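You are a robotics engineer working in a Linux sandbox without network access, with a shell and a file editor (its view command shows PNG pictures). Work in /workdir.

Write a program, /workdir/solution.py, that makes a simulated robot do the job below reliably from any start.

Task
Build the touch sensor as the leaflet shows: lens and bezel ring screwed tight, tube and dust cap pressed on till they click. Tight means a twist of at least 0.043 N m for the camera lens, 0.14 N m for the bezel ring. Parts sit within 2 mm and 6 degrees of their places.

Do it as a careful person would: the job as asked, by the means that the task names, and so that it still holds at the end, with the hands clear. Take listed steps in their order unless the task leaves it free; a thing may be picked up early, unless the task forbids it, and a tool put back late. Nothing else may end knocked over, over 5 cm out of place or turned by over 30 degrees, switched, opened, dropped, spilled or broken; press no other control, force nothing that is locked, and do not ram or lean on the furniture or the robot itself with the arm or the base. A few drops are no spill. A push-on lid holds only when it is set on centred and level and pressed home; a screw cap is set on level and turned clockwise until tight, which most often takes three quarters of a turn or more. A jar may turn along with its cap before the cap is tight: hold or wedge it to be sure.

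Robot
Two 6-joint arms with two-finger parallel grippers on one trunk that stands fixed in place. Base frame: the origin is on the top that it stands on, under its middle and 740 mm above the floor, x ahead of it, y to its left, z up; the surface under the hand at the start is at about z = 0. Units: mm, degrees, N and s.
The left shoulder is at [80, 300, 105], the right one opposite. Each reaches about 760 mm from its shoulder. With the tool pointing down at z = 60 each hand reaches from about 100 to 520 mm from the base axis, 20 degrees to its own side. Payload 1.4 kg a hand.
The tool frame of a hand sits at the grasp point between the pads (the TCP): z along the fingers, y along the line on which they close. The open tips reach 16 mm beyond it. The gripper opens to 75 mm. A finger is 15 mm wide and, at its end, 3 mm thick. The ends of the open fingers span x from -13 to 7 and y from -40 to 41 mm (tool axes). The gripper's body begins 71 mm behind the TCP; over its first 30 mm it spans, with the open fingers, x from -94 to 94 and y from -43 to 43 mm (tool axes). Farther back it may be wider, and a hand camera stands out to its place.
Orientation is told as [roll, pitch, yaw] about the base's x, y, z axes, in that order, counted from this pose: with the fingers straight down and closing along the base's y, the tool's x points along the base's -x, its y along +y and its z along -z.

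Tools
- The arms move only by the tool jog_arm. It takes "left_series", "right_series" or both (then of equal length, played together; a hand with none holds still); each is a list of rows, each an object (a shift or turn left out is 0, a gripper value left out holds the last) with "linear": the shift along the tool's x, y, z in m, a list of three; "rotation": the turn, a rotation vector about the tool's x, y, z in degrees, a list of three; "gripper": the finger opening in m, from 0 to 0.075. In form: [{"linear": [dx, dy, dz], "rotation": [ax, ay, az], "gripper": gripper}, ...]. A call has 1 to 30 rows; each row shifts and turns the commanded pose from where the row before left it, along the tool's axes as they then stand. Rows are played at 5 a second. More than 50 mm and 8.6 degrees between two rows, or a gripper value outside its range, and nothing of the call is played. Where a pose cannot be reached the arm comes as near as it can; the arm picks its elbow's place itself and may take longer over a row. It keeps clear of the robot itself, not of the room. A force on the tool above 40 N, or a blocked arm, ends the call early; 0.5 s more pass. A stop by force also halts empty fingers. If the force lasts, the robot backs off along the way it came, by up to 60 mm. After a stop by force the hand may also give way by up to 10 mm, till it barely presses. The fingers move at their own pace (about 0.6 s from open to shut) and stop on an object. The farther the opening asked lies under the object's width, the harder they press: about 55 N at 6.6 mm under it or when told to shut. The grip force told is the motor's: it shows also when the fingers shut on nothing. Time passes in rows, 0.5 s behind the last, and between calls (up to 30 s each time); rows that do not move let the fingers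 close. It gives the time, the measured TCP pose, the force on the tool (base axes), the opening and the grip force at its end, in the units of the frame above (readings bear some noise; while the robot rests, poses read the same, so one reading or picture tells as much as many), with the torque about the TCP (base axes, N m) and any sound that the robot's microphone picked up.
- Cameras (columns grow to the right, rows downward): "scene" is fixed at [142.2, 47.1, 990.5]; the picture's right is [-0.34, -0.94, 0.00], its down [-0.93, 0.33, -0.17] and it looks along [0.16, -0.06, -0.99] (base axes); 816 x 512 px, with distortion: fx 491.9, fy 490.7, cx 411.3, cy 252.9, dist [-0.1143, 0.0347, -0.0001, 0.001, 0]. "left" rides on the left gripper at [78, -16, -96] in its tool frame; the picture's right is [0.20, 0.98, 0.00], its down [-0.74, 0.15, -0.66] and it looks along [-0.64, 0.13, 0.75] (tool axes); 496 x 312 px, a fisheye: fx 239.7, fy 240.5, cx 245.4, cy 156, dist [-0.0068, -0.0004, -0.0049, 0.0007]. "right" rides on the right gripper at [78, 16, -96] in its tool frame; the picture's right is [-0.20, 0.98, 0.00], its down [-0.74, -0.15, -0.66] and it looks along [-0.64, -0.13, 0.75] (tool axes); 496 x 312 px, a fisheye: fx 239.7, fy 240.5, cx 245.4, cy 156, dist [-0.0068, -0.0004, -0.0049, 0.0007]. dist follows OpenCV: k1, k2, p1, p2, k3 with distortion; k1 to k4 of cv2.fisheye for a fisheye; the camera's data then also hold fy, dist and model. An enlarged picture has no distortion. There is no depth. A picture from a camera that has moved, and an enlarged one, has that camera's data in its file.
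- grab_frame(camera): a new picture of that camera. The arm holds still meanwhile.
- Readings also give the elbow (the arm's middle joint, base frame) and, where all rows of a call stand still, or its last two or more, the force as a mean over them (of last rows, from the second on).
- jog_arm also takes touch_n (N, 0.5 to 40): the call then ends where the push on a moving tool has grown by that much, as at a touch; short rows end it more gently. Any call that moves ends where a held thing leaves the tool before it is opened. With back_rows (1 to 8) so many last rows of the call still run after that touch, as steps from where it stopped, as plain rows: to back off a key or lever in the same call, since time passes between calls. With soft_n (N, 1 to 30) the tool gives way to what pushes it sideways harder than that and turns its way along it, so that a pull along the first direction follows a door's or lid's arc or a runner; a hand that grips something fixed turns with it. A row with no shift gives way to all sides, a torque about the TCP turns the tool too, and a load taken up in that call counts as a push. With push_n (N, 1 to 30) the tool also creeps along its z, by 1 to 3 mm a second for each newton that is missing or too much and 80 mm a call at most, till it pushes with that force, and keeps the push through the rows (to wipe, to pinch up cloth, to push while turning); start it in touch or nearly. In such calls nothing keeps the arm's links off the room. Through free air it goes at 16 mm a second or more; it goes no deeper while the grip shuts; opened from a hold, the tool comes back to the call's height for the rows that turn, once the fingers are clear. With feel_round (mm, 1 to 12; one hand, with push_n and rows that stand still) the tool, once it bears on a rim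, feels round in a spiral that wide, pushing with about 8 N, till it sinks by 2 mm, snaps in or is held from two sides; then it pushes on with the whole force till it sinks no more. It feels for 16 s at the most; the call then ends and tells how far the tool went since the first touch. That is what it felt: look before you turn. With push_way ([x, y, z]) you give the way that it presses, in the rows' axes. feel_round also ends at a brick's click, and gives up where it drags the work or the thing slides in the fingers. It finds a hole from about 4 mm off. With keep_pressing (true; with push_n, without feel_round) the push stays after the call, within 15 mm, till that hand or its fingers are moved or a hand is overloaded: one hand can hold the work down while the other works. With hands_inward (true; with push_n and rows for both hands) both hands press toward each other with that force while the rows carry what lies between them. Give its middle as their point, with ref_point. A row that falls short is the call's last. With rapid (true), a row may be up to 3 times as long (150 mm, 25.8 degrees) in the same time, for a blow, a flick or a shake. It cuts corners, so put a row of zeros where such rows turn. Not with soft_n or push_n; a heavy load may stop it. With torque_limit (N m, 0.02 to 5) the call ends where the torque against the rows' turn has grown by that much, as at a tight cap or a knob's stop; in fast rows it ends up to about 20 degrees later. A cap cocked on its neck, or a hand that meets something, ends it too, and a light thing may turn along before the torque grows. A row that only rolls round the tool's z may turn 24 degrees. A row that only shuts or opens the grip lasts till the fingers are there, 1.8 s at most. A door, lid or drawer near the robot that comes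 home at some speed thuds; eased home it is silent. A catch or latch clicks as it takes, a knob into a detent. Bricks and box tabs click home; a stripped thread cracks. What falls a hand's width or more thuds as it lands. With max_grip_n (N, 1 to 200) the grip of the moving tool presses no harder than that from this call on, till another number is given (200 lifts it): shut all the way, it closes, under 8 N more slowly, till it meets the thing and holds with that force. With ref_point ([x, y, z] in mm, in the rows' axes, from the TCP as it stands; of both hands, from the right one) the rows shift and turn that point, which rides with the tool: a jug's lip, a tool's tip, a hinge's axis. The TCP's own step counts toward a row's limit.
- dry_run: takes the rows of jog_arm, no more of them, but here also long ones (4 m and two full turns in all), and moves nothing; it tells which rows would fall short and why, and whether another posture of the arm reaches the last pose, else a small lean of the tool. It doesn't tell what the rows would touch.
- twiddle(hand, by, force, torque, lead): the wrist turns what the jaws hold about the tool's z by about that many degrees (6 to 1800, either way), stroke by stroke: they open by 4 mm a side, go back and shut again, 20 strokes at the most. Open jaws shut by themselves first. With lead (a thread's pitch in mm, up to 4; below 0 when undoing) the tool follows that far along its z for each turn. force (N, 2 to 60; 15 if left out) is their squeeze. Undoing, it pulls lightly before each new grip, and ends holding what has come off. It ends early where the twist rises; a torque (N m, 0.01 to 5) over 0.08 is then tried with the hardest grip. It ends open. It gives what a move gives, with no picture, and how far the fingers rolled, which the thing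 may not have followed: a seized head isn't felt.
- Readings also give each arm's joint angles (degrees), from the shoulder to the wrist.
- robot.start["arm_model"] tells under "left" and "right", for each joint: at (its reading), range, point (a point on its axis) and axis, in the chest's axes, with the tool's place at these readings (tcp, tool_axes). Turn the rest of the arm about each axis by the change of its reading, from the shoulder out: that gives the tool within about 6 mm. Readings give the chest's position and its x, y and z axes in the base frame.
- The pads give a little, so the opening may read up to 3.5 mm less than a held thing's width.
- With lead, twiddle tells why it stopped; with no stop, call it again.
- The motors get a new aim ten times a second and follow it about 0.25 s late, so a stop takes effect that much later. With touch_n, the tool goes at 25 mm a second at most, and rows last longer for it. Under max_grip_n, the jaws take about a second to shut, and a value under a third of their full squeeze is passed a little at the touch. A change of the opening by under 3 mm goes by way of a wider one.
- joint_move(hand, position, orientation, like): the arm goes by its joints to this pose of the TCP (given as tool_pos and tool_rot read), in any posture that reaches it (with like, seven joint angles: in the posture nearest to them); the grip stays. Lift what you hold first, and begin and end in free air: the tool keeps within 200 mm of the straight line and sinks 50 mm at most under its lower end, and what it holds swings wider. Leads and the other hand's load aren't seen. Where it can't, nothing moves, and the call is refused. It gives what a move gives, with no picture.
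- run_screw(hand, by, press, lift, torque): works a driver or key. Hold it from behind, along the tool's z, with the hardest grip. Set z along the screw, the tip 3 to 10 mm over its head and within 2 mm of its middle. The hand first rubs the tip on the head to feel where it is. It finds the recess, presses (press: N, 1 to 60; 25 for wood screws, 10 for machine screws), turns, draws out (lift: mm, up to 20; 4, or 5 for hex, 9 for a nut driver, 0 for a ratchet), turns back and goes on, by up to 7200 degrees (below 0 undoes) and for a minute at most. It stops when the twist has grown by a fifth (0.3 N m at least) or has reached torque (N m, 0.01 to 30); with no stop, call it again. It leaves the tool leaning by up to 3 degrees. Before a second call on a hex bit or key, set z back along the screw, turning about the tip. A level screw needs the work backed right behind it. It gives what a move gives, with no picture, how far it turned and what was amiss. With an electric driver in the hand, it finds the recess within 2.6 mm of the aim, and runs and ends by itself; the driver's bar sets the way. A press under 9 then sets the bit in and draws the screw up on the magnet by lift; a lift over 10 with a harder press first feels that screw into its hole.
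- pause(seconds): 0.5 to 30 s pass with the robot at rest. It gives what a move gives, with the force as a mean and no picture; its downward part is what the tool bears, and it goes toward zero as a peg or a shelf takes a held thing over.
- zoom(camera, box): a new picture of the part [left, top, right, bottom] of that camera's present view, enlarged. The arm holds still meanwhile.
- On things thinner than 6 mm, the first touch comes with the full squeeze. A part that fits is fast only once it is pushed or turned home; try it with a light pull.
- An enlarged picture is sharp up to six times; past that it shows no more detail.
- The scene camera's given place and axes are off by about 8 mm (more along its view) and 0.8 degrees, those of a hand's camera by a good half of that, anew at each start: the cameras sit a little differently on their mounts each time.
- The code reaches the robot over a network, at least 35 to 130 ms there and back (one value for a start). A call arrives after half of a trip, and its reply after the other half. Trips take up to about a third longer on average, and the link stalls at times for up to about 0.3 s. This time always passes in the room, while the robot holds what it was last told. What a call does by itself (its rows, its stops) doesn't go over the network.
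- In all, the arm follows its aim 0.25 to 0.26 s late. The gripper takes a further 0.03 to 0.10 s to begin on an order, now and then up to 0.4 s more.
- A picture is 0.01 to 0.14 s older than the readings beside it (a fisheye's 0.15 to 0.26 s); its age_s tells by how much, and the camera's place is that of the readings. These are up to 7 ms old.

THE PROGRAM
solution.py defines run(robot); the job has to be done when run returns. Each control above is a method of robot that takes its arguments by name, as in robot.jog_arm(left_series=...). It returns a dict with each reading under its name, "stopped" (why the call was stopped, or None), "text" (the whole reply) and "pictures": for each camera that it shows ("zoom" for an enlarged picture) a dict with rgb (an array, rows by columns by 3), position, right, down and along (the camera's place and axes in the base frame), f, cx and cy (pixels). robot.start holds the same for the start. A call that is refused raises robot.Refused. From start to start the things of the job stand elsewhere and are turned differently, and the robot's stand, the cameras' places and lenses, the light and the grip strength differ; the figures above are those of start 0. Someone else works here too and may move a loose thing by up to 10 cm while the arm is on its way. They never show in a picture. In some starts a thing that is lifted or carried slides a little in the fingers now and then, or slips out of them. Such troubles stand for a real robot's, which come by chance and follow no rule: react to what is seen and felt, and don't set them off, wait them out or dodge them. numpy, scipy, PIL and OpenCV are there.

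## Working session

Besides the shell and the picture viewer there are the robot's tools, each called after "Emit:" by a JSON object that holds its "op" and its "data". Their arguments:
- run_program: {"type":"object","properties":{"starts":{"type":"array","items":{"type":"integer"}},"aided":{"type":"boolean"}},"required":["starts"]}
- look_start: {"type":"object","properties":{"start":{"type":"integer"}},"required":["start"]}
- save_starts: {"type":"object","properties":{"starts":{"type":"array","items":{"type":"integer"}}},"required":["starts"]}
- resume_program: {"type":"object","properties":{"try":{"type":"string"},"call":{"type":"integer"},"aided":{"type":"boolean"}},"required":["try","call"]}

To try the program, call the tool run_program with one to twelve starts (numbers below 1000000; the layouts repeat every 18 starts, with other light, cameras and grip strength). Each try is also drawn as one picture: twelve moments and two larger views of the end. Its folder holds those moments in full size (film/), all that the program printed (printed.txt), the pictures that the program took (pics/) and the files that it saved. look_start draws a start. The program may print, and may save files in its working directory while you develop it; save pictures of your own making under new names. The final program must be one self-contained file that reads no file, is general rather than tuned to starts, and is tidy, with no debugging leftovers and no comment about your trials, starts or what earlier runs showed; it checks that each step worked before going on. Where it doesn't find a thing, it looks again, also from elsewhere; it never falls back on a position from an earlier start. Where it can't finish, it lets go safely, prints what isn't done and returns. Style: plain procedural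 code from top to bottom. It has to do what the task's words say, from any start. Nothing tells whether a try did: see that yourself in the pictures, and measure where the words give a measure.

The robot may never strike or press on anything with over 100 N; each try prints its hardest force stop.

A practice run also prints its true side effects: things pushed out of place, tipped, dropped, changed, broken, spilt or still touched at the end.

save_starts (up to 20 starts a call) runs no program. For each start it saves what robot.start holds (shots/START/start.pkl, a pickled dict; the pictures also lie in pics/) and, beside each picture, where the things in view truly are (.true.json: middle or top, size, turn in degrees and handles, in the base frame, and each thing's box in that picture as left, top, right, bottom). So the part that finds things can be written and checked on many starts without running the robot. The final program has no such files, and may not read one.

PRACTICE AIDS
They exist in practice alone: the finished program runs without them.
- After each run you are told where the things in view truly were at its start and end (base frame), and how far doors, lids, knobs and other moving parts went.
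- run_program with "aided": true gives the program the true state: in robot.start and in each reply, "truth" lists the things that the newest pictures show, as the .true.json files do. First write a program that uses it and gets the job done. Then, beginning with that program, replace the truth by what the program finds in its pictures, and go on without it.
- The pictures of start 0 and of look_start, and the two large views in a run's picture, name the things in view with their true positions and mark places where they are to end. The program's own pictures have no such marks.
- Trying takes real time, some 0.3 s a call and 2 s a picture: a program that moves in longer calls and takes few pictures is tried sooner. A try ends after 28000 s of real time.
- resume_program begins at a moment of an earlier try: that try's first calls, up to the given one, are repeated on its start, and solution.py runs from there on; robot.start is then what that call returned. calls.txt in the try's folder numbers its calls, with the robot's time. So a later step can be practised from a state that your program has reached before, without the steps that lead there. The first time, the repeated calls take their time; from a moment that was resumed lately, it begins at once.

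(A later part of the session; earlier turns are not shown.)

```bash
cd /workdir && cat src/f_look.py src/j_main.py
```

```text
# ---------------------------------------------------------------- looking closely

AGREES = 0.35
LEVEL = 10      # a thing that tilts more has fallen over or leans on something
ERROR_DOUBT = np.array([1, 2, 2, 2.5, 2.5, 2.5, 3, 3, 3, 1, 1, 1, 0.7, 0.7, 20, 20, 2])


def enlarge(camera, pose, middle, radius):
    """An enlarged picture of what lies within radius of a point."""
    lens = bot.robot.start['pictures'][camera]
    height, width = lens['rgb'].shape[:2]
    u, v = np.clip(wide_pixels(lens, pose, middle), 20, (width - 20, height - 20))
    half = max(26 if camera in HANDS else 50, lens['f'] * np.arctan(radius / np.linalg.norm(middle - pose[:3, 3])))
    box = [max(0, u - half), max(0, v - half), min(width, u + half), min(height, v + half)]
    return ask('zoom', camera=camera, box=[int(side) for side in box])['pictures']['zoom']


def hand_view(arm, middle, radius):
    """A close view by a hand's camera, with the arm's joints and the tool's pose as they were then."""
    tool = tool_pose(arm)
    view = make_view(enlarge(arm.hand, tool @ arm.mount, middle, radius), tool @ arm.mount)
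    view.q, view.tool, view.screens = joints(arm), tool, [(dict(fingers=grip_width(arm)), tool)]
    return view


def view_of(arm, name, pose, span):
    height = height_of(name)
    return hand_view(arm, carry(pose, (0, 0, 0.45 * height)), 1.05 * RADIUS[name] + 0.15 * height + span)


def find_mount(arm):
    """Measures where the camera sits relative to the fingertips."""
    shifts = []
    for opening in (50, 62, 75):
        set_fingers(arm, opening)
        view = hand_view(arm, tool_pose(arm)[:3, 3], opening / 2 + 22)
        view.pose = arm.mount
        shape = finger_edges(opening, view.pose[:3, 3])
        found = [refine([view], shape, start, frame(), [6, 6, 6, 0.2, 0.2, 0.2])
                 for _, start in best_few(rough_places(view, shape, frame(), 12, 12), 6)]
        shifts.append(gap_between(frame(), max(found, key=lambda pair: pair[1], default=(frame(), 0))[0]))
    arm.mount = inverse(nudged(frame(), np.median(shifts, axis=0))) @ arm.mount
    trace('mount', np.array(shifts)[:, :3].ravel())


def learn_errors(arm):
    """Finds the arm's errors that best put each sighted thing level on the table and in one place.

    An anchor is the place of a thing as the scene camera saw it, or None.
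    """
    count, size = len(ERROR_DOUBT), len(ERROR_DOUBT) + 3 * len(arm.anchors)
    places = {}
    for round_ in range(4):
        normal = np.diag(np.r_[1 / ERROR_DOUBT ** 2, np.full(size - count, 1e-9)])
        right = np.r_[-arm.errors / ERROR_DOUBT ** 2, np.zeros(size - count)]
        for q, in_tool, index, doubt in arm.sightings:
            tool, rates = true_chain(arm, q)
            pose, slot = tool @ in_tool, count + 3 * index
            place = places.setdefault(index, np.r_[pose[:2, 3], heading(pose[:3, 0])])
            rates = np.hstack([rates, np.kron(np.eye(2), tool[:3, :3]), rates @ bending(q), np.eye(6, 3),
                               np.zeros((6, size - count))])
            rates = rates_at(rates, pose[:3, 3] - tool[:3, 3])
            rates[[0, 1, 5], [slot, slot + 1, slot + 2]] = -1
            miss = np.r_[place[:2] - pose[:2, 3], -pose[2, 3], np.degrees(np.cross(pose[:3, 2], (0, 0, 1))[:2]),
                         wrap(place[2] - heading(pose[:3, 0]))]
            trust = 1 / doubt ** 2 / (1 + (round_ > 0) * np.sum((miss / doubt) ** 2) / 16)
            normal += rates.T @ (rates * trust[:, None])
            right += rates.T @ (miss * trust)
        for index, anchor in enumerate(arm.anchors):
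            if anchor is not None and index in places:
                slots, miss = [count + 3 * index, count + 3 * index + 1], anchor - places[index][:2]
                trust = 1 / (25 + (round_ > 0) * miss @ miss / 4)
                normal[slots, slots] += trust
                right[slots] += trust * miss
        step = np.linalg.solve(normal, right)
        arm.errors = arm.errors + step[:count]
        for index in places:
            places[index] = places[index] + step[count + 3 * index:][:3]
    for other in bot.arms:
        if other is arm or not other.sightings:
            other.errors[14:16] = arm.errors[14:16]
            other.base = other.points[0] + other.errors[14:]


def take_note(arm, name, view, pose):
    """Keeps a hand's sight of a thing, learns from it where the thing stands on the table, and gives its pose."""
    in_tool, foot = inverse(view.tool) @ pose, bot.places.get('foot')
    on_foot = name != 'foot' and foot is not None and apart(foot[:3, 3], pose[:3, 3]) < 50
    low = abs(pose[2, 3]) < (9 if len(arm.sightings) > 2 else 35)
    if low and not on_foot and tilt_of(pose) < LEVEL + 4 * (not arm.sightings):
        tilt = 0.4 if name == 'foot' else 1.2
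        doubt = np.array([1, 1, 1.5, tilt, tilt, tilt if name in MARKS else 1e3])
        arm.sightings.append((view.q, in_tool, len(arm.anchors) - 1, doubt))
        learn_errors(arm)
    bot.places[name] = true_chain(arm, view.q)[0] @ in_tool
    return bot.places[name]


def marked_way_round(view, name, pose):
    """The pose, or the pose turned half round, whichever has the yellow mark in its place."""
    votes = []
    for side in (1, -1):
        spot = carry(pose, np.multiply(MARKS[name], (side, side, 1)))
        sight = view.pose[:3, 3] - spot
        ray = spot + RAY_STEPS[1:, None] * sight / np.linalg.norm(sight)
        hidden = any(inside(shape, carry(inverse(place), ray), 0).any()
                     for shape, place in [(shape_of(name), pose)] + view.screens)
        patch = spot + np.array([(x, y, 0) for x in (-1.5, 0, 1.5) for y in (-1.5, 0, 1.5)])
        _, warm, green = tints(sample(view.rgb, project(view, patch))).T
        yellow = np.percentile(rising(warm, 0.3, 0.6) * rising(green, 0, 0.1), 70)
        votes.append(yellow if hidden else 2 * yellow - 0.5)
    trace('mark', name, np.array(votes))
    return pose if votes[0] >= votes[1] - 0.1 else pose @ upright((0, 0, 0), 180)


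def recognise(view, name, near, span, depth, swing, yaw_doubt, least=AGREES):
    """The pose of a thing that is thought to be near a pose, or None where the view does not show it there."""
    step = 4 if name == 'foot' else 10
    yaws = np.arange(-(yaw_doubt // step), yaw_doubt // step + 1) * step if name in MARKS else (0,)
    guesses = [near @ upright((0, 0, 0), yaw) for yaw in yaws]
    pose, agreement = fit([view], shape_of(name), guesses, span, depth, swing, view.screens, 3 + len(yaws) // 8)
    trace('recognise', name, span, gap_between(near, pose), agreement, keep=(view, shape_of(name), pose))
    if agreement < least:
        return None
    return marked_way_round(view, name, pose) if name in MARKS and tilt_of(pose) < LEVEL else pose


def jiggled(view, shape, pose, middle, angle):
    """The likeliest place of a shape that may be turned about its middle by about this angle round each axis."""
    poses = [pose @ frame(middle, turn(angle * (np.array(steps) - 1))) @ frame(-middle) for steps in np.ndindex(3, 3, 3)]
    return best_few([place for other in poses for place in rough_places(view, shape, other, 2, 4, view.screens)], 1)


def explained(view, name, shape, pose):
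    """The share of the edges round a thing that its shape in this pose accounts for."""
    strength, middle = saturate(np.sqrt(view.sharp[..., 0] + view.sharp[..., 2])) ** 4, middle_of(name, pose)
    radius = view.f * (np.hypot(RADIUS[name], HEIGHT[name] / 2) + 8) / np.linalg.norm(middle - view.pose[:3, 3])
    strength *= np.linalg.norm(np.indices(strength.shape).T - project(view, middle)[::-1], axis=-1).T < radius
    pixels = project(view, carry(pose, visible_edges(view, shape, pose, view.screens, 0.4)[0]))
    drawn = np.zeros(strength.shape, np.uint8)
    drawn[tuple(np.int_(pixels[in_picture(view, pixels)] + 0.5).T[::-1])] = 1
    drawn = cv2.dilate(drawn, cv2.getStructuringElement(cv2.MORPH_ELLIPSE, (7, 7)))
    return (strength * drawn).sum() / (strength.sum() + 1)


def recognise_lying(view, name, spot, tilt, depth):
    """The likeliest pose, after its merit (0 to 1), of a thing that lies near a spot with about this tilt."""
    shape = dict(SHAPES[name], rings=SHAPES[name]['rings'] + [(*ring, 0) for ring in DETAILS.get(name, ())])
    starts, found = [], []
    for guess in lying_poses(name, spot, tilt):
        places = rough_places(view, shape, guess, *((14, 0) if tilt % 180 else (20, depth)), view.screens)
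        starts += best_few(places, 1 if tilt % 180 or name == 'board' else 4)
    for angle, count in ((10, 4), (5, 2)) if tilt % 180 else ():
        starts = [best for _, pose in best_few(starts, count)
                  for best in jiggled(view, shape, pose, middle_of(name, frame()), angle)]
    for _, start in best_few(starts, 4):
        pose, agreement = refine([view], shape, start, start, [10] * 3 + [6] * 3, view.screens)
        afloat, slant = carry(pose, hull(name))[:, 2].min() - spot[2], abs(wrap(tilt_of(pose), 90))
        merit = np.sqrt(agreement * explained(view, name, shape, pose)) / (1 + (afloat / depth / 2) ** 2)
        shown, whole = (len(visible_edges(view, shape, pose, screens)[0]) for screens in (view.screens, ()))
        merit *= min(1, 1.4 * shown / whole) * (1 if slant < 12 else 0.85)
        found.append((merit + 0.01 * (tilt_of(pose) < LEVEL), pose))
    merit, pose = max(found, key=lambda pair: pair[0], default=(0, frame()))
    trace('lying', name, spot, tilt, tilt_of(pose), merit, keep=(view, shape, pose) if tilt == 0 or merit > 0.3 else None)
    return merit, pose


def recognise_fallen(views, name, depth):
    """The view and the pose of a thing that may lie any way up in one of some views (spot, view); or None."""
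    merit, pose, view = 0.3, None, None
    for tilt in (0, 90, 30, 60) if name == 'disc' else (0, 180, 99 if name == 'board' else 90, 30, 60, 123, 150):
        options = [(*recognise_lying(other, name, spot, tilt, depth), other) for spot, other in views]
        merit, pose, view = best_few([(merit, pose, view)] + options, 1)[0]
        if merit > 0.5 and tilt:
            break
    if pose is None:
        return None
    if name not in MARKS:
        return view, pose @ upright((0, 0, 0), heading(pose[2 if LEVEL < tilt_of(pose) < 180 - LEVEL else 0]))
    if tilt_of(pose) < LEVEL:
        return view, marked_way_round(view, name, pose)
    return view, pose @ upright((0, 0, 0), 180 * (pose[:3, 0] @ bot.places.get(name, pose)[:3, 0] < 0))


def look_again(arm, name, span):
    """Measures a thing's pose afresh where it was just seen."""
    view = view_of(arm, name, bot.places[name], span)
    view.screens += held_screen(arm, view)
    least = AGREES if tilt_of(bot.places[name]) < LEVEL else AGREES - 0.1
    pose = recognise(view, name, bot.places[name], span, span, 2, 0, least)
    if pose is None:
        raise Trouble(f'the {name} is no longer where it was seen')
    return take_note(arm, name, view, pose)


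def held_screen(arm, view):
    return [(SHAPES[arm.holding], view.tool @ arm.held)] if arm.holding else []


def places_to_try(arm, name):
    """Where a hand's camera may find a thing, with the doubt of its yaw: first as last known, then by its looks."""
    believed = bot.places.get(name)
    if believed is not None:
        yield believed, 10
    picture, camera = ask('grab_frame', camera=arm.hand)['pictures'][arm.hand], tool_pose(arm) @ arm.mount
    for merit, place in likely_places(picture, camera, colour_shares(picture, camera), name, 5):
        trace('candidate', name, place[:2, 3], merit)
        if merit > 0.08 and apart(place[:3, 3], camera[:3, 3]) < 300:
            yield place @ upright((0, 0, 0), 0 if believed is None else heading(believed[:3, 0])), 90


def locate_fallen(arm, name):
    """Looks for a thing that may have fallen, on the table or on the build. Gives its pose, or None."""
    believed, foot = middle_of(name, bot.places.get(name, tool_pose(arm))), bot.places.get('foot')
    picture, camera = ask('grab_frame', camera=arm.hand)['pictures'][arm.hand], tool_pose(arm) @ arm.mount
    spots = [believed * (1, 1, 0)] if name in bot.places else []
    for merit, place in likely_places(picture, camera, colour_shares(picture, camera), name, 4, believed):
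        if merit > 0.06 and apart(place[:3, 3], believed) < 150 and all(apart(place[:3, 3], s) > 7 for s in spots):
            spots.append(place[:3, 3])
    if foot is not None:
        on_plate = [inside(SHAPES['foot'], carry(inverse(foot), spot + (0, 0, 6)), 0) for spot in spots]
        spots = [spot + (0, 0, 12 * high) for spot, high in zip(spots, on_plate)]
        if apart(foot[:3, 3], believed) < 40:
            spots.insert(0, carry(foot, (0, 0, ENTRY[name] - 2)))
    views = [(spot, view_of(arm, name, frame(spot), 20)) for spot in spots[:3]]
    found = recognise_fallen(views, name, 8 if len(arm.sightings) > 2 else 20)
    if found is None:
        bot.ruled_out.append(believed)
        return None
    arm.anchors.append(None)
    bot.scene_places[name] = None
    return take_note(arm, name, *found)


def locate(arm, name):
    """Looks for a thing with a hand's camera. Gives its pose, or None."""
    if name == bot.fallen:
        return locate_fallen(arm, name)
    for place, yaw_doubt in places_to_try(arm, name):
        view = view_of(arm, name, place, 16)
        view.screens += held_screen(arm, view)
        swing = 0.5 if name == 'foot' and len(arm.sightings) > 2 else 3
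        pose = recognise(view, name, levelled(place), 14, 20, swing, yaw_doubt)
        if pose is not None:
            anchor = bot.scene_places.get(name)
            if anchor is not None and apart(anchor, pose[:3, 3]) > (30 if arm.sightings else 60):
                anchor = bot.scene_places[name] = None
            arm.anchors.append(anchor)
            return take_note(arm, name, view, pose)
    return None


# ---------------------------------------------------------------- the job

PATIENCE = 900      # seconds for one part


def free_hands():
    """After a mishap: stands a held thing on the table, or opens the fingers and lifts them clear."""
    for arm in bot.arms:
        if arm.holding and grips(arm, arm.width):
            set_aside(arm)
        elif arm.holding or not arm.parked:
            if arm.holding:
                bot.lost_at, bot.ruled_out, arm.holding = tool_pose(arm)[:3, 3], [], None
            set_fingers(arm, min(75, grip_width(arm) + 14), squeeze=200)
            relax(arm)
            here = tool_pose(arm)
            with suppress(Trouble):
                glide(arm, raised(here, max(0, safe_heights(arm, [here])[0] - here[2, 3])), pace=12)


def add_part(name):
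    """Brings one part from wherever it lies to its place. Tells whether it is there, or was only handed on."""
    if name in bot.seats:
        arm = visit_foot(name)
    else:
        search(['foot', name])
        bring_foot_in_reach()
        bot.lost_at = bot.places[name][:3, 3]
        grasp = pick_up(name, bot.arms)
        arm = grasp.arm
        if not goes_straight_on(grasp):
            set_aside(arm)
            return False
        insert(arm)
    if name not in SNAPS and bot.turned == 0 and not inspect(arm, name):
        bot.places[name] = bot.places['foot'] @ frame((0, 0, bot.seats.pop(name)))
        raise Trouble(f'the {name} does not sit right')
    if name in THREADS:
        screw(arm, name)
    return True


def keep_trying(name):
    """Works on a part till it is in its place, or till there is no more hope. Tells whether it is."""
    bot.failed_grasps, bot.touched, bot.fallen, bot.ruled_out = [], None, None, []
    trace('=====', name, part=name)
    give_up_at, mishaps, tidy = bot.reply['t'] + PATIENCE, 0, True
    for _ in range(16):
        try:
            if not tidy:
                free_hands()
            tidy = True
            if add_part(name):
                return True
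        except (Trouble, bot.robot.Refused) as trouble:
            print(f'{name}: {trouble}')
            mishaps, tidy = mishaps + 1, False
            if bot.touched == name or mishaps > 1:
                bot.fallen = name
        if bot.reply['t'] > give_up_at:
            break
    return False


def get_ready():
    scan_scene(bot.robot.start['pictures']['scene'], [])
    for arm in bot.arms:
        regain_step(arm)
        path = route(arm, pose_at(arm, 210, 0, 125))
        if path:
            follow(arm, with_lead(arm, path), rest=2)
        find_mount(arm)
    search(['foot'] + ORDER)


def run(robot):
    bot.robot, bot.reply, bot.sounds = robot, robot.start, ''
    bot.arms = [new_arm(hand, robot.start) for hand in HANDS]
    bot.places, bot.scene_places, bot.seats, bot.done = {}, {}, {}, []
    bot.mat, bot.fallen, bot.lost_at = np.zeros(PLAN.shape[:2], bool), None, np.zeros(3)
    try:
        get_ready()
    except (Trouble, robot.Refused) as trouble:
        print(trouble)
    for name in ORDER:
        if not keep_trying(name):
            break
        bot.done.append(name)
    try:
        free_hands()
        make_way_for()
    except (Trouble, robot.Refused) as trouble:
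        print(trouble)
    left = ORDER[len(bot.done):]
    print('Not done: ' + ', '.join(left) if left else 'The touch sensor is built.')
```

```bash
cd /workdir && cat src/h_handle.py
```

```text
# ---------------------------------------------------------------- picking up and putting down

MOST_LEAN = 42      # any more, and the gripper's body would meet the table
GENTLY = dict(board=20, lens=20)    # the squeeze for the delicate parts


def reach_at(height):
    """How far from its base an arm can hold its fingers straight down, with the TCP at this height."""
    return 468 - 0.25 * height - 0.005 * height ** 2


def hover_height(name):
    """The height of a part's underside as it comes over the build."""
    return max([HEIGHT['foot']] + [SEAT[part] + HEIGHT[part] for part in ORDER[:ORDER.index(name)]]) + 16


def can_build(arm, name, spots, margin=0):
    """At which of these places of the foot an arm can put a part on."""
    distance = np.linalg.norm(spots[..., :2] - arm.base[:2], axis=-1)
    return ((distance > 180 + margin) & (distance < reach_at(hover_height(name) + TIPS[name] + 4) - margin)
            & (np.linalg.norm(spots[..., :2], axis=-1) > 120 + margin))


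def hand_yaw(pose, yaw):
    """The yaw of a hand that stands over a thing, turned from it by yaw about the thing's own axis."""
    return heading(pose[:3, :3] @ along(yaw + 90)) - 90


def twist_at(arm, pose, yaw=0.0):
    return wrap(hand_yaw(pose, yaw) - heading(pose[:3, 3] - arm.base))


def opening_for(width):
    return min(75, width + 22)


def obstacles_near(name, spot):
    heights = height_map(name)
    near = (heights > 0) & (distances(spot) < 170)
    return np.c_[PLAN[near], heights[near]].astype(np.float32)


def crowding(tool, width, obstacles):
    """A cost for how near the open hand comes to obstacles."""
    offsets = carry(tool, hand_points(opening_for(width))).astype(np.float32)[:, None] - obstacles
    offsets[..., 2] = np.maximum(offsets[..., 2], 0)
    shortfall = np.maximum(0, 18 - np.sqrt((offsets ** 2).sum(-1).min(1, initial=1e4))) ** 2
    return shortfall.max() / 30 + shortfall.mean() / 8


def new_grasp(name, arm, yaw, lean):
    """A way to take a thing: the hand is turned from it by yaw, and leans about the line on which it closes."""
    tilt, width, tips = tilt_of(bot.places[name]), WIDTH[name], TIPS[name]
    if name == 'board' and tilt > 50:
        width, tips = 36.5 if yaw % 180 else 20, -3
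    for part in ('tube', 'bezel'):
        if name == 'foot' and part in bot.done:
            width, tips = WIDTH[part], SEAT[part] + TIPS[part]
    return SimpleNamespace(name=name, arm=arm, yaw=yaw, lean=lean, width=width, tips=tips, level=tilt < LEVEL,
                           twist=twist_at(arm, bot.places[name], yaw))


def grasp_pose(grasp, over=None):
    """The tool round the thing, or drawn back along the fingers till it is so far over the thing's top."""
    pose = bot.places[grasp.name]
    pads = upright(carry(pose, (0, 0, grasp.tips + 4)), hand_yaw(pose, grasp.yaw))
    tool = pads @ frame(axes=turn([0, -grasp.lean, 0]) @ DOWN) @ frame((0, 0, -12 if grasp.level else -9))
    heights, lowest = carry(pose, hull(grasp.name))[:, 2], carry(tool, hand_points(grasp.width))[:, 2].min()
    if over is None:
        return raised(tool, max(0, heights.min() + 2.5 - lowest))
    return tool @ frame((0, 0, (heights.max() + over - lowest) / tool[2, 2]))


def goes_straight_on(grasp):
    """Whether a part in this grasp can be put on the foot without changing hands or grasps."""
    if grasp.name == 'foot' or not grasp.level or abs(grasp.lean) > 12:
        return False
    foot = bot.places['foot']
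    fits = grasp.name != 'board' or (grasp.yaw % 180 == 0 and abs(twist_at(grasp.arm, foot, grasp.yaw)) < 110)
    return fits and can_build(grasp.arm, grasp.name, foot[:3, 3])


def grasp_cost(grasp, obstacles):
    arm, pose, tool = grasp.arm, bot.places[grasp.name], grasp_pose(grasp)
    distance, skew = apart(pose[:3, 3], arm.base), tilt_of(inverse(pose) @ tool @ frame(axes=DOWN))
    cost = (crowding(tool, grasp.width, obstacles) + skew / (8 if grasp.level else 12) + 0.6 * (grasp.twist / 90) ** 2
            + max(0, distance - 400) / 40 + distance / 500 + 0.3 * arm.parked)
    if grasp.name != 'foot':
        cost += 6 * (not goes_straight_on(grasp)) + apart(bot.places['foot'][:3, 3], arm.base) / 200
    return cost + 4 * sum(tried.arm is arm and abs(tried.twist - grasp.twist) < 20 and tried.lean == grasp.lean
                          for tried in bot.failed_grasps)


def grasps(name, arms):
    """All ways to take a thing, the best first. One that has fallen over is taken so that it can be set upright."""
    pose, options = bot.places[name], []
    for arm in arms:
        if LEVEL < tilt_of(pose) < 180 - LEVEL:
            yaws = (0, 180) if abs(pose[2, 1]) < abs(pose[2, 0]) else (90, 270)
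        elif name == 'board':
            yaws = (0, 90, 180, 270) if tilt_of(pose) < LEVEL else (90, 270)
        else:
            yaws = np.arange(-105, 106, 15) - twist_at(arm, pose)
        leans = (-MOST_LEAN, -33, -24, -12, 0, 12, 24) + (33, MOST_LEAN) * int(tilt_of(pose) > LEVEL)
        options += [new_grasp(name, arm, yaw, lean) for yaw in yaws for lean in leans
                    if apart(pose[:3, 3], arm.base) < 620 and abs(twist_at(arm, pose, yaw)) < 115]
    obstacles = obstacles_near(name, pose[:3, 3])
    return sorted(options, key=lambda grasp: grasp_cost(grasp, obstacles))


def feasible(grasp, margin):
    """Whether the hand could take the thing so, were it by this margin nearer to the arm's base or farther off."""
    arm, tool = grasp.arm, grasp_pose(grasp)
    outward = margin * along(heading(tool[:3, 3] - arm.base))
    return in_reach(arm, frame(outward) @ raised(tool, 5)) and attainable(arm, frame(-outward) @ tool)


def go_over(name, arms):
    """Brings an open hand over a thing, ready for the best grasp that it can get to."""
    for margin in (7, 0):
        for grasp in grasps(name, arms):
            arm, tool, above = grasp.arm, grasp_pose(grasp), grasp_pose(grasp, over=45)
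            if not in_reach(arm, tool):
                continue
            make_way_for(arm)
            opening = 75 if margin else opening_for(grasp.width)
            if abs(grip_width(arm) - opening) > 4:
                set_fingers(arm, opening)
            above[2, 3] = max(above[2, 3], safe_heights(arm, [above])[0])
            path = feasible(grasp, margin) and route(arm, above, [grasp_pose(grasp, over=10), tool])
            if path:
                trace('grasp', name, arm.hand, 'cost', grasp_cost(grasp, obstacles_near(name, tool[:3, 3])), 'twist', grasp.twist, 'lean', grasp.lean, 'margin', margin, 'rows', len(path))
                travel(arm, above, path)
                return grasp
    bot.ruled_out.append(bot.places.pop(name)[:3, 3])
    raise Trouble(f'no hand can get to the {name}')


def note_held(arm, tool, pose):
    """Keeps where a thing sits in the fingers. A round one is counted as having the hand's yaw."""
    arm.held = inverse(tool) @ pose
    if arm.holding not in MARKS:
        arm.held = arm.held @ upright((0, 0, 0), heading(arm.held[1, :3]) - 90)


def measure_held(arm, screens=()):
    name, shape = arm.holding, shape_of(arm.holding)
    view = hand_view(arm, (tool_pose(arm) @ arm.held)[:3, 3], RADIUS[name] + 18 + 0.3 * HEIGHT[name])
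    for span in (4, 12):
        pose, agreement = fit([view], shape, [view.tool @ arm.held], span, span, span, view.screens + list(screens))
        trace('held', name, gap_between(view.tool @ arm.held, pose), agreement, keep=(view, shape, pose))
        if agreement > AGREES:
            note_held(arm, view.tool, pose)
            return view
    raise Trouble(f'the {name} does not sit well in the fingers')


def get_set_over(name, arms):
    """Follows a thing with a hand till the hand stands over it, ready for a grasp."""
    for _ in range(5):
        grasp = go_over(name, arms)
        believed, pose = bot.places[name], locate(grasp.arm, name)
        if pose is None:
            bot.failed_grasps.append(grasp)
            del bot.places[name]
            raise Trouble(f'the {name} is not where it was')
        step = gap_between(tool_pose(grasp.arm), grasp_pose(grasp, over=45))
        if (np.hypot(*step[:2]) < 18 and abs(step[5]) < 15 and pose[:3, 2] @ believed[:3, 2] > 0.95
                and grasp.level == (tilt_of(pose) < LEVEL) and feasible(grasp, 0)):
            return grasp
    raise Trouble(f'the hand does not get over the {name}')


def pick_up(name, arms):
    """Takes a thing and gives the grasp."""
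    grasp = get_set_over(name, arms)
    arm = grasp.arm
    bot.failed_grasps.append(grasp)
    bot.touched = name
    if opening_for(grasp.width) < 75:
        set_fingers(arm, opening_for(grasp.width))
    glide(arm, grasp_pose(grasp, over=10))
    look_again(arm, name, 8)
    glide(arm, raised(grasp_pose(grasp), 2), pace=10)
    pose = look_again(arm, name, 5)
    settle(arm, grasp_pose(grasp), (0, 0, 14), 1.0, vertical=1.3, angular=1.2, tries=6)
    if np.linalg.norm(gap_between(tool_pose(arm), grasp_pose(grasp))[:3]) > 5:
        raise Trouble(f'the fingers do not get round the {name}')
    set_fingers(arm, 0, GENTLY.get(name, 200))
    trace('closed', name, grip_width(arm))
    if not grips(arm, grasp.width):
        raise Trouble(f'the fingers missed the {name}')
    arm.holding, arm.width = name, grasp.width
    note_held(arm, tool_pose(arm), pose)
    bot.failed_grasps.pop()
    bot.scene_places[name] = None
    del bot.places[name]
    glide(arm, raised(tool_pose(arm), 32 if name == 'foot' else 20))
    measure_held(arm)
    return grasp


def let_go(arm):
    """Opens the fingers and lifts them clear of the thing. Gives the thing's pose."""
    relax(arm, 2)
    tool, name, arm.holding = tool_pose(arm), arm.holding, None
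    set_fingers(arm, opening_for(arm.width), squeeze=200)
    rise = carry(tool @ arm.held, hull(name))[:, 2].max() + 14 - carry(tool, (0, 0, 16))[2]
    glide(arm, raised(tool_pose(arm), rise), pace=10)
    return tool @ arm.held


def set_down_pose(arm):
    """The tool's pose, closing along y, that stands the held thing on the origin as upright as the hand can lean."""
    wanted = upright((0, 0, 0), 90 - heading(inverse(arm.held)[:3, 1])) @ inverse(arm.held)
    lean = np.degrees(np.arctan2(wanted[0, 2], -wanted[2, 2]))
    for most in range(MOST_LEAN + 15, MOST_LEAN - 1, -3):
        tool = frame(axes=turn([0, lean - np.clip(lean, -most, most), 0])) @ wanted
        thing, hand = (carry(tool, points)[:, 2].min()
                       for points in (carry(arm.held, hull(arm.holding)), hand_points(arm.width)))
        if hand > thing:
            break
    return frame(-np.r_[middle_of(arm.holding, tool @ arm.held)[:2], min(thing, hand)]) @ tool


def put_down(arm, spot, taker=None):
    """Stands the held thing on a spot, turned so that it is easy to take again. Tells whether it got there."""
    name, options, over_origin = arm.holding, [], set_down_pose(arm)
    obstacles, tilt = obstacles_near(name, spot), tilt_of(over_origin @ arm.held)
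    for twist in range(-105, 106, 15):
        tool = upright((*spot[:2], 0), heading(spot[:2] - arm.base[:2]) + twist) @ over_origin
        cost = crowding(tool, arm.width, obstacles) + (abs(abs(twist) - 90) / 20 if tilt > 15 else abs(twist) / 100)
        if name == 'board' and taker and tilt < 50:
            places = tool @ arm.held, bot.places['foot']
            twists = np.abs([[twist_at(taker, place, yaw) for place in places] for yaw in (0, 180)])
            cost += (twists.sum(1) / 100 + np.maximum(0, twists.max(1) - 90) / 2).min()
        options.append((-cost, tool))
    for _, tool in best_few(options, len(options)):
        above = raised(tool, 35 if name == 'foot' else 22)
        path = in_reach(arm, raised(tool, 10)) and route(arm, above, [tool])
        if path:
            travel(arm, above, path)
            for depth in (4, 9, 14):
                glide(arm, raised(tool, -depth), pace=6)
                trace('put down', name, tool_pose(arm)[2, 3] - tool[2, 3], 'tilt', tilt, 'twist', stance(arm, tool)[3])
                if tool_pose(arm)[2, 3] > tool[2, 3] - depth + 3:
                    break
            if tilt_of(tool @ frame(axes=DOWN)) > 30:
                bot.fallen, bot.lost_at, bot.ruled_out = name, spot, []
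            pose = let_go(arm)
            bot.places[name] = upright((*middle_of(name, pose)[:2], 0), heading(pose[:3, 0]) * (name in MARKS))
            return True
    return False


def room_map(without):
    """For each place on the table, how far it is to the nearest obstacle."""
    return cv2.distanceTransform((height_map(without) == 0).astype(np.uint8), cv2.DIST_L2, 5) * 2 * CELL


def awkwardness(arm):
    distance = distances(arm.base)
    return np.maximum(0, distance - 370) / 12 + np.maximum(0, 220 - distance) / 8 + 1e3 * (distance > 440)


def set_aside(arm):
    """Puts the held thing on a free spot, where the arm that is nearest to the foot can take it."""
    name, foot = arm.holding, bot.places.get('foot')
    taker = None if foot is None else min(bot.arms, key=lambda other: apart(foot[:3, 3], other.base))
    leaning = tilt_of(arm.held @ frame(axes=DOWN)) > 30
    room, wanted = room_map(name), 130 if leaning else RADIUS[name] + 45
    cost = (np.maximum(0, wanted - room) / 4 + 1e4 * (room < RADIUS[name] + 6) + awkwardness(arm)
            + awkwardness(arm if leaning else taker or arm) + distances(tool_pose(arm)[:3, 3]) / 150)
    for _ in range(5):
        spot = PLAN[np.unravel_index(cost.argmin(), cost.shape)]
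        trace('set aside', name, spot, cost.min())
        if put_down(arm, spot, taker):
            return
        cost[distances(spot) < 50] = np.inf
    raise Trouble(f'the {name} cannot be put down')


def handovers(spots, margin):
    """The number of parts that would have to change hands, with the foot at these places."""
    count = 0
    for name in ORDER[len(bot.done):]:
        builders = [can_build(arm, name, spots, margin) for arm in bot.arms]
        takers = [name not in bot.places or apart(bot.places[name][:3, 3], arm.base) < 455 for arm in bot.arms]
        direct = (builders[0] & takers[0]) | (builders[1] & takers[1])
        count = count + np.where(direct, 0, np.where(builders[0] | builders[1], 1, 20))
    return count


def better_foot_spot():
    """A place for the foot that is worth moving it to, and the arm to move it; or None."""
    here = bot.places['foot'][:3, 3]
    arm, room = min(bot.arms, key=lambda other: apart(here, other.base)), room_map('foot')
    cost = (handovers(PLAN, 22) + 3 + distances(here) / 150 + np.maximum(0, 84 - room) / 8
            + 1e3 * (room < 66) + awkwardness(arm))
    best = np.unravel_index(cost.argmin(), cost.shape)
    trace('foot spot', here[:2], handovers(here, 0), PLAN[best], cost[best], room[best])
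    return (PLAN[best], arm) if cost[best] < handovers(here, 0) else None


def bring_foot_in_reach():
    move = better_foot_spot()
    if move:
        spot, arm = move
        pick_up('foot', [arm])
        if not put_down(arm, spot):
            set_aside(arm)
```

```bash
cd /workdir && cat src/i_build.py && cat xp.py tr.py
```

```text
# ---------------------------------------------------------------- putting a part on

# Heights at which a part is lined up anew, before it goes down over something.
STOPS = dict(tube=(29,), bezel=(88,))
# How the aim is shifted, along and across the camera's view, from try to try.
SHIFTS = ((0, 0), (0, 0), (1.2, 0), (-1.2, 0), (0, 1.2), (0, -1.2))


def over_foot(arm, height, yaw, shift=(0, 0)):
    """The tool's pose that has the held part on the foot's axis, at this height and yaw."""
    return bot.places['foot'] @ upright((0, 0, height), yaw) @ frame((*shift, 0)) @ inverse(arm.held)


def held_place(arm):
    """Where the held part is in the foot's frame."""
    return (inverse(bot.places['foot']) @ tool_pose(arm) @ arm.held)[:3, 3]


def come_over_foot(arm):
    """Brings the held part over the foot. Gives the yaw at which it is to go on."""
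    name = arm.holding
    for _ in range(4):
        search(['foot'])
        foot = bot.places['foot']
        yaws = [0] if name == 'board' else np.array([0, 30, -30, 60, -60, 90, -90]) - twist_at(arm, foot)
        for yaw in yaws:
            above, seated = over_foot(arm, hover_height(name), yaw), over_foot(arm, SEAT[name], yaw)
            path = in_reach(arm, raised(above, -18), seated) and route(arm, above, [seated])
            if path:
                break
        else:
            raise Trouble(f'the {arm.hand} hand cannot put the {name} on')
        travel(arm, above, path)
        if locate(arm, 'foot') is None:
            del bot.places['foot']
        elif np.hypot(*held_place(arm)[:2]) < 15 and abs(gap_between(foot, bot.places['foot'])[5]) < 12:
            return yaw
    raise Trouble('the foot is not found under the hand')


def gauge(arm):
    """Measures the held part and the foot under it. Tells whether the foot is still there."""
    shape, foot = shape_of('foot'), bot.places['foot']
    close = measure_held(arm, [(shape, foot)])
    wide = view_of(arm, 'foot', foot, 5)
    found, agreement = fit([wide, close], shape, [levelled(foot)], 5, 5, 0.4, wide.screens + held_screen(arm, wide))
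    if agreement > AGREES - 0.04:
        bot.places['foot'] = found
    trace('gauge', held_place(arm), gap_between(foot, found), agreement, keep=(wide, shape, found))
    return agreement > AGREES - 0.04


def shoulder_way(arm):
    """How the held part moves with a degree of the shoulder alone."""
    tool, rates = true_chain(arm, joints(arm))
    return rates_at(rates, tool[:3, :3] @ arm.held[:3, 3])[:3, 1]


def line_up(arm, height, yaw, shift, slack):
    """Holds the part so that the shoulder alone will take it to the foot's axis at this height, 4 mm lower."""
    def goal():
        way = shoulder_way(arm)
        return frame(way / way[2] * 4) @ over_foot(arm, height, yaw, shift)

    regain_step(arm)
    glide(arm, raised(goal(), 2), pace=8)
    for round_ in range(3):
        if not gauge(arm):
            return False
        miss = np.hypot(*gap_between(tool_pose(arm) @ arm.held, goal() @ arm.held)[:2])
        if miss > 1.4 * slack or round_ == 0:
            settle(arm, goal(), arm.held[:3, 3], slack, vertical=1.3, angular=0.7, tries=10)
        if miss < 2.5 * slack and round_ > 0 or slack > 0.9:
            break
    return True


def sink(arm, height):
    """Lowers the part to a height, or till it bears. The other joints stay stuck, so the part cannot stray."""
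    step = 1 / abs(shoulder_way(arm)[2])
    aim = joints(arm) + SAG
    aim[1] += FRICTION[1] + 1.5 * step
    for _ in range(12):
        aim[1] += 1.5 * step
        follow(arm, [aim.copy()])
        if held_place(arm)[2] < height or (aim - SAG - joints(arm))[1] > FRICTION[1] + 4 * step:
            break
    trace('sunk', held_place(arm), _)


def press(arm, yaw, shift, force):
    """Presses the part down, rocking the wrist a little against friction. Gives the height that it comes to."""
    aim = bearing(arm, postures(arm, [over_foot(arm, held_place(arm)[2], yaw, shift)])[0], force)
    aim[1] += FRICTION[1]
    rocking = [aim + 0.9 * np.r_[0, 0, 0, along(angle)] for angle in range(0, 480, 60)]
    follow(arm, list(np.linspace(arm.aim, aim, 3)[1:]) + rocking + [aim])
    trace('pressed', force, held_place(arm), bot.reply[arm.hand + '_wrist_force'], bot.reply.get('heard'))
    return held_place(arm)[2]


def slide_home(arm, yaw, shift):
    """Lets a part in as far as it goes without force. Tells whether it went."""
    name = arm.holding
    rest = THREADS.get(name, SEAT[name])
    entered = ENTRY[name] - min(3, 0.55 * (ENTRY[name] - rest))
    sink(arm, entered - 0.5)
    for force in (2, 4, 7, 10):
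        if entered < held_place(arm)[2] < (ENTRY[name] - 1.3 if force > 4 else np.inf):
            press(arm, yaw, shift, force)
    if held_place(arm)[2] > ENTRY[name] - 2:
        return False
    if held_place(arm)[2] > rest + 3:
        glide(arm, over_foot(arm, rest, yaw), pace=3, rest=0)
    return any(press(arm, yaw, (0, 0), force) < rest + (2 if force < 7 else 3) for force in (2, 4, 7))


def snap_home(arm, yaw, shift):
    """Presses a part on till it clicks. Tells whether it did."""
    name, bot.sounds = arm.holding, ''
    sink(arm, ENTRY[name] - 3)
    for force in (3, 6, 10, 14, 18, 22, 26, 30):
        height = press(arm, yaw, shift, force)
        if 'snap' in bot.sounds or 'click' in bot.sounds:
            press(arm, yaw, (0, 0), force)
            return True
        if force >= 6 and height > ENTRY[name] + 2.5:
            break
    return False


def insert(arm):
    """Puts the held part in its place on the foot and lets go."""
    name, yaw = arm.holding, None
    for shift in SHIFTS:
        if yaw is None:
            yaw = come_over_foot(arm)
            if not all(line_up(arm, height - 4, yaw, (0, 0), 1.0) for height in STOPS.get(name, ())):
                yaw = None
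                continue
        if not line_up(arm, ENTRY[name] - 0.5, yaw, shift, 0.45 if name == 'board' else 0.65):
            yaw = None
        elif (snap_home if name in SNAPS else slide_home)(arm, yaw, shift):
            if name in SNAPS:
                relax(arm, 4)
            bot.seats[name], bot.turned = THREADS.get(name, SEAT[name]), 0
            let_go(arm)
            return
        else:
            relax(arm, 3)
            glide(arm, raised(tool_pose(arm), ENTRY[name] + 5 - held_place(arm)[2]), pace=4)
    raise Trouble(f'the {name} does not go on')


def turning_pose(arm, name, twist, rise=0):
    """The tool round a part on the build, along its axis."""
    foot = bot.places['foot']
    return foot @ upright((0, 0, SEAT[name] + TIPS[name] + 17.5 + rise), twist - twist_at(arm, foot)) @ frame(axes=DOWN)


def clear_of(name):
    """How far the fingers rise from their grip on a part to be clear of it."""
    return HEIGHT[name] - TIPS[name] + 14


def visit_foot(name):
    """Brings an empty hand over the part that is on the build. Gives its arm."""
    for _ in range(4):
        search(['foot'])
        foot = bot.places['foot']
        arm = min(bot.arms, key=lambda other: abs(apart(foot[:3, 3], other.base) - 270) + 30 * other.parked)
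        set_fingers(arm, 75, squeeze=200)
        goals = (turning_pose(arm, name, twist, clear_of(name) + 8) for twist in (0, 45, -45, 90, -90))
        travel(arm, next((goal for goal in goals if route(arm, goal)), turning_pose(arm, name, 0, clear_of(name))))
        if locate(arm, 'foot') is None:
            del bot.places['foot']
        elif apart(foot[:3, 3], bot.places['foot'][:3, 3]) < 15:
            return arm
    raise Trouble('the foot is not found under the hand')


def find_foot_under(arm):
    """Measures the whole build under the hand afresh."""
    view = view_of(arm, 'foot', bot.places['foot'], 12)
    pose = recognise(view, 'foot', levelled(bot.places['foot']), 12, 6, 0.7, 24, AGREES - 0.04)
    if pose is None:
        raise Trouble('the foot is no longer where it was seen')
    bot.places['foot'] = pose
    return view


def looks_seated(arm, name):
    """Whether the camera shows a part straight and at its height on the build."""
    find_foot_under(arm)
    foot, beneath = bot.places['foot'], {part: seat for part, seat in bot.seats.items() if part != name}
    seat = foot @ frame((0, 0, bot.seats[name]))
    view = view_of(arm, name, seat, 14)
    screens = view.screens + [(stack_shape(beneath), foot)]
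    pose, agreement = fit([view], SHAPES[name], [raised(seat, 2)], 4, 5, 3, screens)
    offset, eye = inverse(seat) @ pose, carry(inverse(seat), view.pose[:3, 3])
    # A single view tells the distance poorly, so the part may slide a little along the line of sight toward the axis.
    place = offset[:3, 3] - eye * np.clip(offset[:2, 3] @ eye[:2] / (eye[:2] @ eye[:2]), 0, 2 / np.linalg.norm(eye))
    trace('inspect', name, place, tilt_of(offset), agreement, keep=(view, SHAPES[name], pose))
    return agreement > AGREES and np.hypot(*place[:2]) < 2.5 and place[2] < 2.2 and tilt_of(offset) < 5


def inspect(arm, name):
    """Looks at a part that was let go on the build, in doubt from a second side. Tells whether it sits right."""
    if grip_width(arm) < 70:
        set_fingers(arm, 75)
    if looks_seated(arm, name):
        return True
    twist = stance(arm, tool_pose(arm))[3]
    roll_to(arm, name, twist - np.copysign(55, twist), clear_of(name) + 8)
    return looks_seated(arm, name)


# ---------------------------------------------------------------- screwing

# The twist that counts as tight (N m), the push while turning, and the squeeze, at which the pads slip before
# the thread can come to harm.
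TIGHT, PUSH, SQUEEZE = dict(lens=0.10, bezel=0.24), dict(lens=1, bezel=5), dict(lens=21, bezel=24)
THREAD_TURN = 1090      # about how far both threads turn till they are home


def roll_to(arm, name, twist, rise=0):
    """Swings the open hand round a part."""
    start = stance(arm, tool_pose(arm))[3]
    twists = start + (twist - start) * eased(int(abs(twist - start) / 5.2) + 3)
    follow(arm, with_lead(arm, postures(arm, [turning_pose(arm, name, side, rise) for side in twists])), rest=1)


def stroke_ends(arm, name):
    """The twists between which the hand can swing round a part."""
    for ends in ((105, -105), (60, -105), (105, -60), (60, -60), (20, -80), (80, -20), (30, -30)):
        twists = np.r_[np.linspace(stance(arm, tool_pose(arm))[3], ends[0], 10), np.linspace(ends[0], ends[1] - 8, 15)]
        poses = [turning_pose(arm, name, twist) for twist in twists]
        if in_reach(arm, *poses) and not rehearse(arm, postures(arm, poses)):
            return ends
    raise Trouble(f'there is no room to turn the {name}')


def turn_on(arm, name, angle):
    """Turns the gripped part clockwise from wherever the hand has yielded to. Gives the twist that it takes."""
    here, spin = tool_pose(arm), np.r_[0, 0, 0, -angle * bot.places['foot'][:3, 2]]
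    shares = np.linspace(0, 1, int(angle / 7) + 2)[1:]
    follow(arm, with_lead(arm, postures(arm, [nudged(here, spin * share) for share in shares]), PUSH[name]))
    bot.turned += angle
    bot.seats[name] = np.interp(bot.turned, (0, THREAD_TURN), (THREADS[name], SEAT[name]))
    trace('turn', stance(arm, tool_pose(arm))[3], bot.reply[arm.hand + '_torque'][2], grip_width(arm), gap_between(turning_pose(arm, name, stance(arm, tool_pose(arm))[3]), tool_pose(arm)), bot.reply[arm.hand + '_wrist_force'], bot.reply.get('heard', ''))
    return bot.reply[arm.hand + '_torque'][2]


def screw(arm, name):
    """Turns a part clockwise, stroke by stroke, till it is tight."""
    regain_step(arm)
    first, last = stroke_ends(arm, name)
    arm.anchors.append(None)
    for twist in (last, (first + last) / 2, first):
        roll_to(arm, name, twist, clear_of(name))
        take_note(arm, 'foot', find_foot_under(arm), bot.places['foot'])
    trace('errors', arm.errors)
    set_fingers(arm, opening_for(WIDTH[name]))
    glide(arm, turning_pose(arm, name, first), pace=10)
    pieces, tight = round((first - last) / 20), False
    for _ in range(int(1.6 * THREAD_TURN / (first - last))):
        find_foot_under(arm)
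        settle(arm, turning_pose(arm, name, first), (0, 0, 12), 1.0, vertical=1.5, angular=0.7, tries=6)
        set_fingers(arm, 0, SQUEEZE[name])
        if not grips(arm, WIDTH[name]):
            raise Trouble(f'the fingers missed the {name}')
        tight = any(turn_on(arm, name, (first - last) / pieces) > TIGHT[name] and turn_on(arm, name, 7) > TIGHT[name]
                    for _ in range(pieces))
        relax(arm)
        set_fingers(arm, opening_for(WIDTH[name]), squeeze=200)
        if tight:
            break
        roll_to(arm, name, first)
    glide(arm, raised(tool_pose(arm), clear_of(name)), pace=10)
    if not tight:
        raise Trouble(f'the {name} does not get tight')
    bot.seats[name] = SEAT[name]
    if bot.turned < 0.85 * THREAD_TURN and not inspect(arm, name):
        raise Trouble(f'the {name} jams before it is home')

"""practice: drop parts on purpose, then set them upright with the program's own recovery"""
import numpy as np
def run(G,robot,parts,st,seed):
    globals().update({k:v for k,v in G.items() if k not in('run',)})
    rng=np.random.default_rng(seed)
    bot.robot, bot.reply, bot.sounds = robot, robot.start, ''
    bot.arms = [new_arm(hand, robot.start) for hand in HANDS]
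    bot.places, bot.scene_places, bot.seats, bot.done = {}, {}, {}, []
    bot.mat, bot.fallen, bot.lost_at = np.zeros(PLAN.shape[:2], bool), None, np.zeros(3)
    get_ready()
    cost0=G['grasp_cost']
    for name in parts:
        if bot.reply['t']>950: break
        bot.failed_grasps, bot.fallen, bot.ruled_out = [], None, []
        trace('=====',name,part=name)
        try:
            search([name])
            G['grasp_cost']=lambda g,o:cost0(g,o)-(9 if abs(g.lean)>20 else 0)
            try: g=pick_up(name,bot.arms)
            finally: G['grasp_cost']=cost0
            arm=g.arm;room=room_map(name);c=np.maximum(0,110-room)/4+awkwardness(arm)+distances(np.array([280,0]))/100
            spot=PLAN[np.unravel_index(c.argmin(),c.shape)]
            L=rng.uniform(45,68) if name in('board','lens') else rng.uniform(60,80)
            opts=[]
            for tw in rng.permutation([90,-90,60,-60,30,-30,0,110,-110]):
                tool=upright((*spot,0),heading(spot-arm.base[:2])+tw)@frame(axes=turn([0,L*(1 if g.lean>=0 else -1),0])@DOWN)
                low=min(carry(tool,hand_points(75))[:,2].min()-14,carry(tool@arm.held,hull(name))[:,2].min()-25)
                tool=raised(tool,-low)
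                path=in_reach(arm,tool) and route(arm,tool)
                if path: travel(arm,tool,path);break
            trace('PRINT drop at tilt',tilt_of(tool_pose(arm)@arm.held))
            set_fingers(arm,75,200);ask('pause',seconds=1.5)
            trace('PRINT landed')
        except (Trouble,robot.Refused) as t: print('setup',t)
        bot.fallen=name;mishap=True;t0=bot.reply['t']
        for _ in range(7):
            if bot.reply['t']>t0+330: break
            try:
                if mishap: free_hands()
                mishap=False
                search([name])
                g=get_set_over(name,bot.arms)
                if g.level: trace('PRINT level');break
                g=pick_up(name,bot.arms);set_aside(g.arm);trace('PRINT handled')
            except (Trouble,robot.Refused) as t:
                print(name,t);bot.fallen=name;mishap=True
    free_hands();make_way_for()
"""development wrapper: tracing with truth, kept views"""
import sys,pickle,time,os,traceback,builtins
import numpy as np,cv2
np.set_printoptions(precision=1,suppress=True,linewidth=250)
cv2.setNumThreads(1)
TN={'foot':'sensor foot','board':'camera board','ring':'light ring','disc':'acrylic disc','dome':'gel dome','lens':'camera lens','tube':'sensor tube','bezel':'bezel ring','cap':'dust cap','holder':'lens holder'}
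CAP=1450
class Overtime(BaseException): pass
def install(G):
    bot=G['bot'];st=dict(part=None,truth={},n=0,t0=time.time());out=open('out.txt','a')
    def fmt(x):
        if isinstance(x,(float,np.floating)): return f'{x:.2f}'
        return str(x)
    def tstr():
        T=st['truth'];p=T.get(TN.get(st['part']));f=T.get('sensor foot')
        if not p: return ''
        s=f"| {p['centre'][0]:.0f},{p['centre'][1]:.0f} z{p['foot_top_z'][0]:.0f} y{p['yaw']:.0f} t{p['tilt']}"
        if f:
            d=np.array(p['centre'][:2])-f['centre'][:2]
            if np.hypot(*d)<25:
                d=G['turn']([0,0,-f['yaw']])[:2,:2]@d;s=f"| rel {d[0]:.1f},{d[1]:.1f} z{p['foot_top_z'][0]:.0f} y{p['yaw']:.0f} t{p['tilt']}"
            s+=f" F {f['centre'][0]:.0f},{f['centre'][1]:.0f} y{f['yaw']:.0f}"
        return s
    def trace(*a,keep=None,part=None):
        if part: st['part']=part
        tag=''
        if keep:
            v,shape,pose=keep;d={k:x for k,x in vars(v).items() if k not in('sharp','soft','rgb')};d['png']=cv2.imencode('.png',v.rgb,[cv2.IMWRITE_PNG_COMPRESSION,1])[1]
            with open('views.pkl','ab') as f: pickle.dump(dict(n=st['n'],tag=' '.join(map(fmt,a[:2])),args=a,view=d,shape=shape,pose=pose,t=bot.reply['t'],truth=dict(st['truth']),done=list(bot.done),part=st['part'],foot=bot.places.get('foot')),f)
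            tag=f"#{st['n']}";st['n']+=1
        out.write(f"{bot.reply['t']:.0f} {' '.join(map(fmt,a))} {tag} {tstr()}\n");out.flush()
    def pr(*a):
        trace('PRINT',*a);builtins.print(f"{bot.reply['t']:.0f}",*a)
    G['trace']=trace;G['print']=pr
    ask0=G['ask'];lg=open('log.pkl','wb')
    def ask(control,**k):
        try: r=ask0(control,**k)
        except bot.robot.Refused as e: trace('REFUSED',control,str(e)[:200]);raise
        for t in r.get('truth',()):
            o=st['truth'].get(t['name'])
            if o and t['name']!=TN.get(st['part']) and np.hypot(o['centre'][0]-t['centre'][0],o['centre'][1]-t['centre'][1])>25 and t['foot_top_z'][0]<3 and not any(a.holding for a in bot.arms if a.holding=='foot'): trace('MOVED',t['name'],o['centre'],t['centre'],t['tilt'])
            elif o and t['name']==TN.get(st['part']) and np.hypot(o['centre'][0]-t['centre'][0],o['centre'][1]-t['centre'][1])>12 and not any(a.holding for a in bot.arms): trace('MOVED',t['name'],o['centre'],t['centre'],t['tilt'])
            st['truth'][t['name']]=t
        pickle.dump((control,k,{a:b for a,b in r.items() if a not in('pictures','text')},{a.hand:a.aim.copy() for a in bot.arms}),lg);lg.flush()
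        if r.get('t',0)>CAP: raise Overtime()
        odd=[l for l in r['text'].split('\n') if any(w in l for w in('stopped','out of reach','leant','heard','fall short'))]
        if odd: trace('NOTE',control,[l[:170] for l in odd])
        return r
    G['ask']=ask
    run0=G['run']
    def run(robot):
        for t in robot.start.get('truth',()): st['truth'][t['name']]=t
        import json
        mode=json.load(open('/workdir/mode.json'));f=st['truth'].get('sensor foot');key=f and f"{f['centre'][0]:.0f},{f['centre'][1]:.0f}"
        try:
            if 'map' in mode:
                import xr;xr.run(G,robot,mode['map'].index(key),st)
            elif key in mode:
                import xp;xp.run(G,robot,mode[key],st,int(time.time()*1000)%100000)
            else: run0(robot)
        except Overtime: trace('PRINT overtime')
        except Exception: out.write(traceback.format_exc());out.flush();raise
        finally:
            for a in bot.arms: trace('errors',a.hand,a.errors)
            trace('END real',time.time()-st['t0'],'cpu',time.process_time())
    G['run']=run
```

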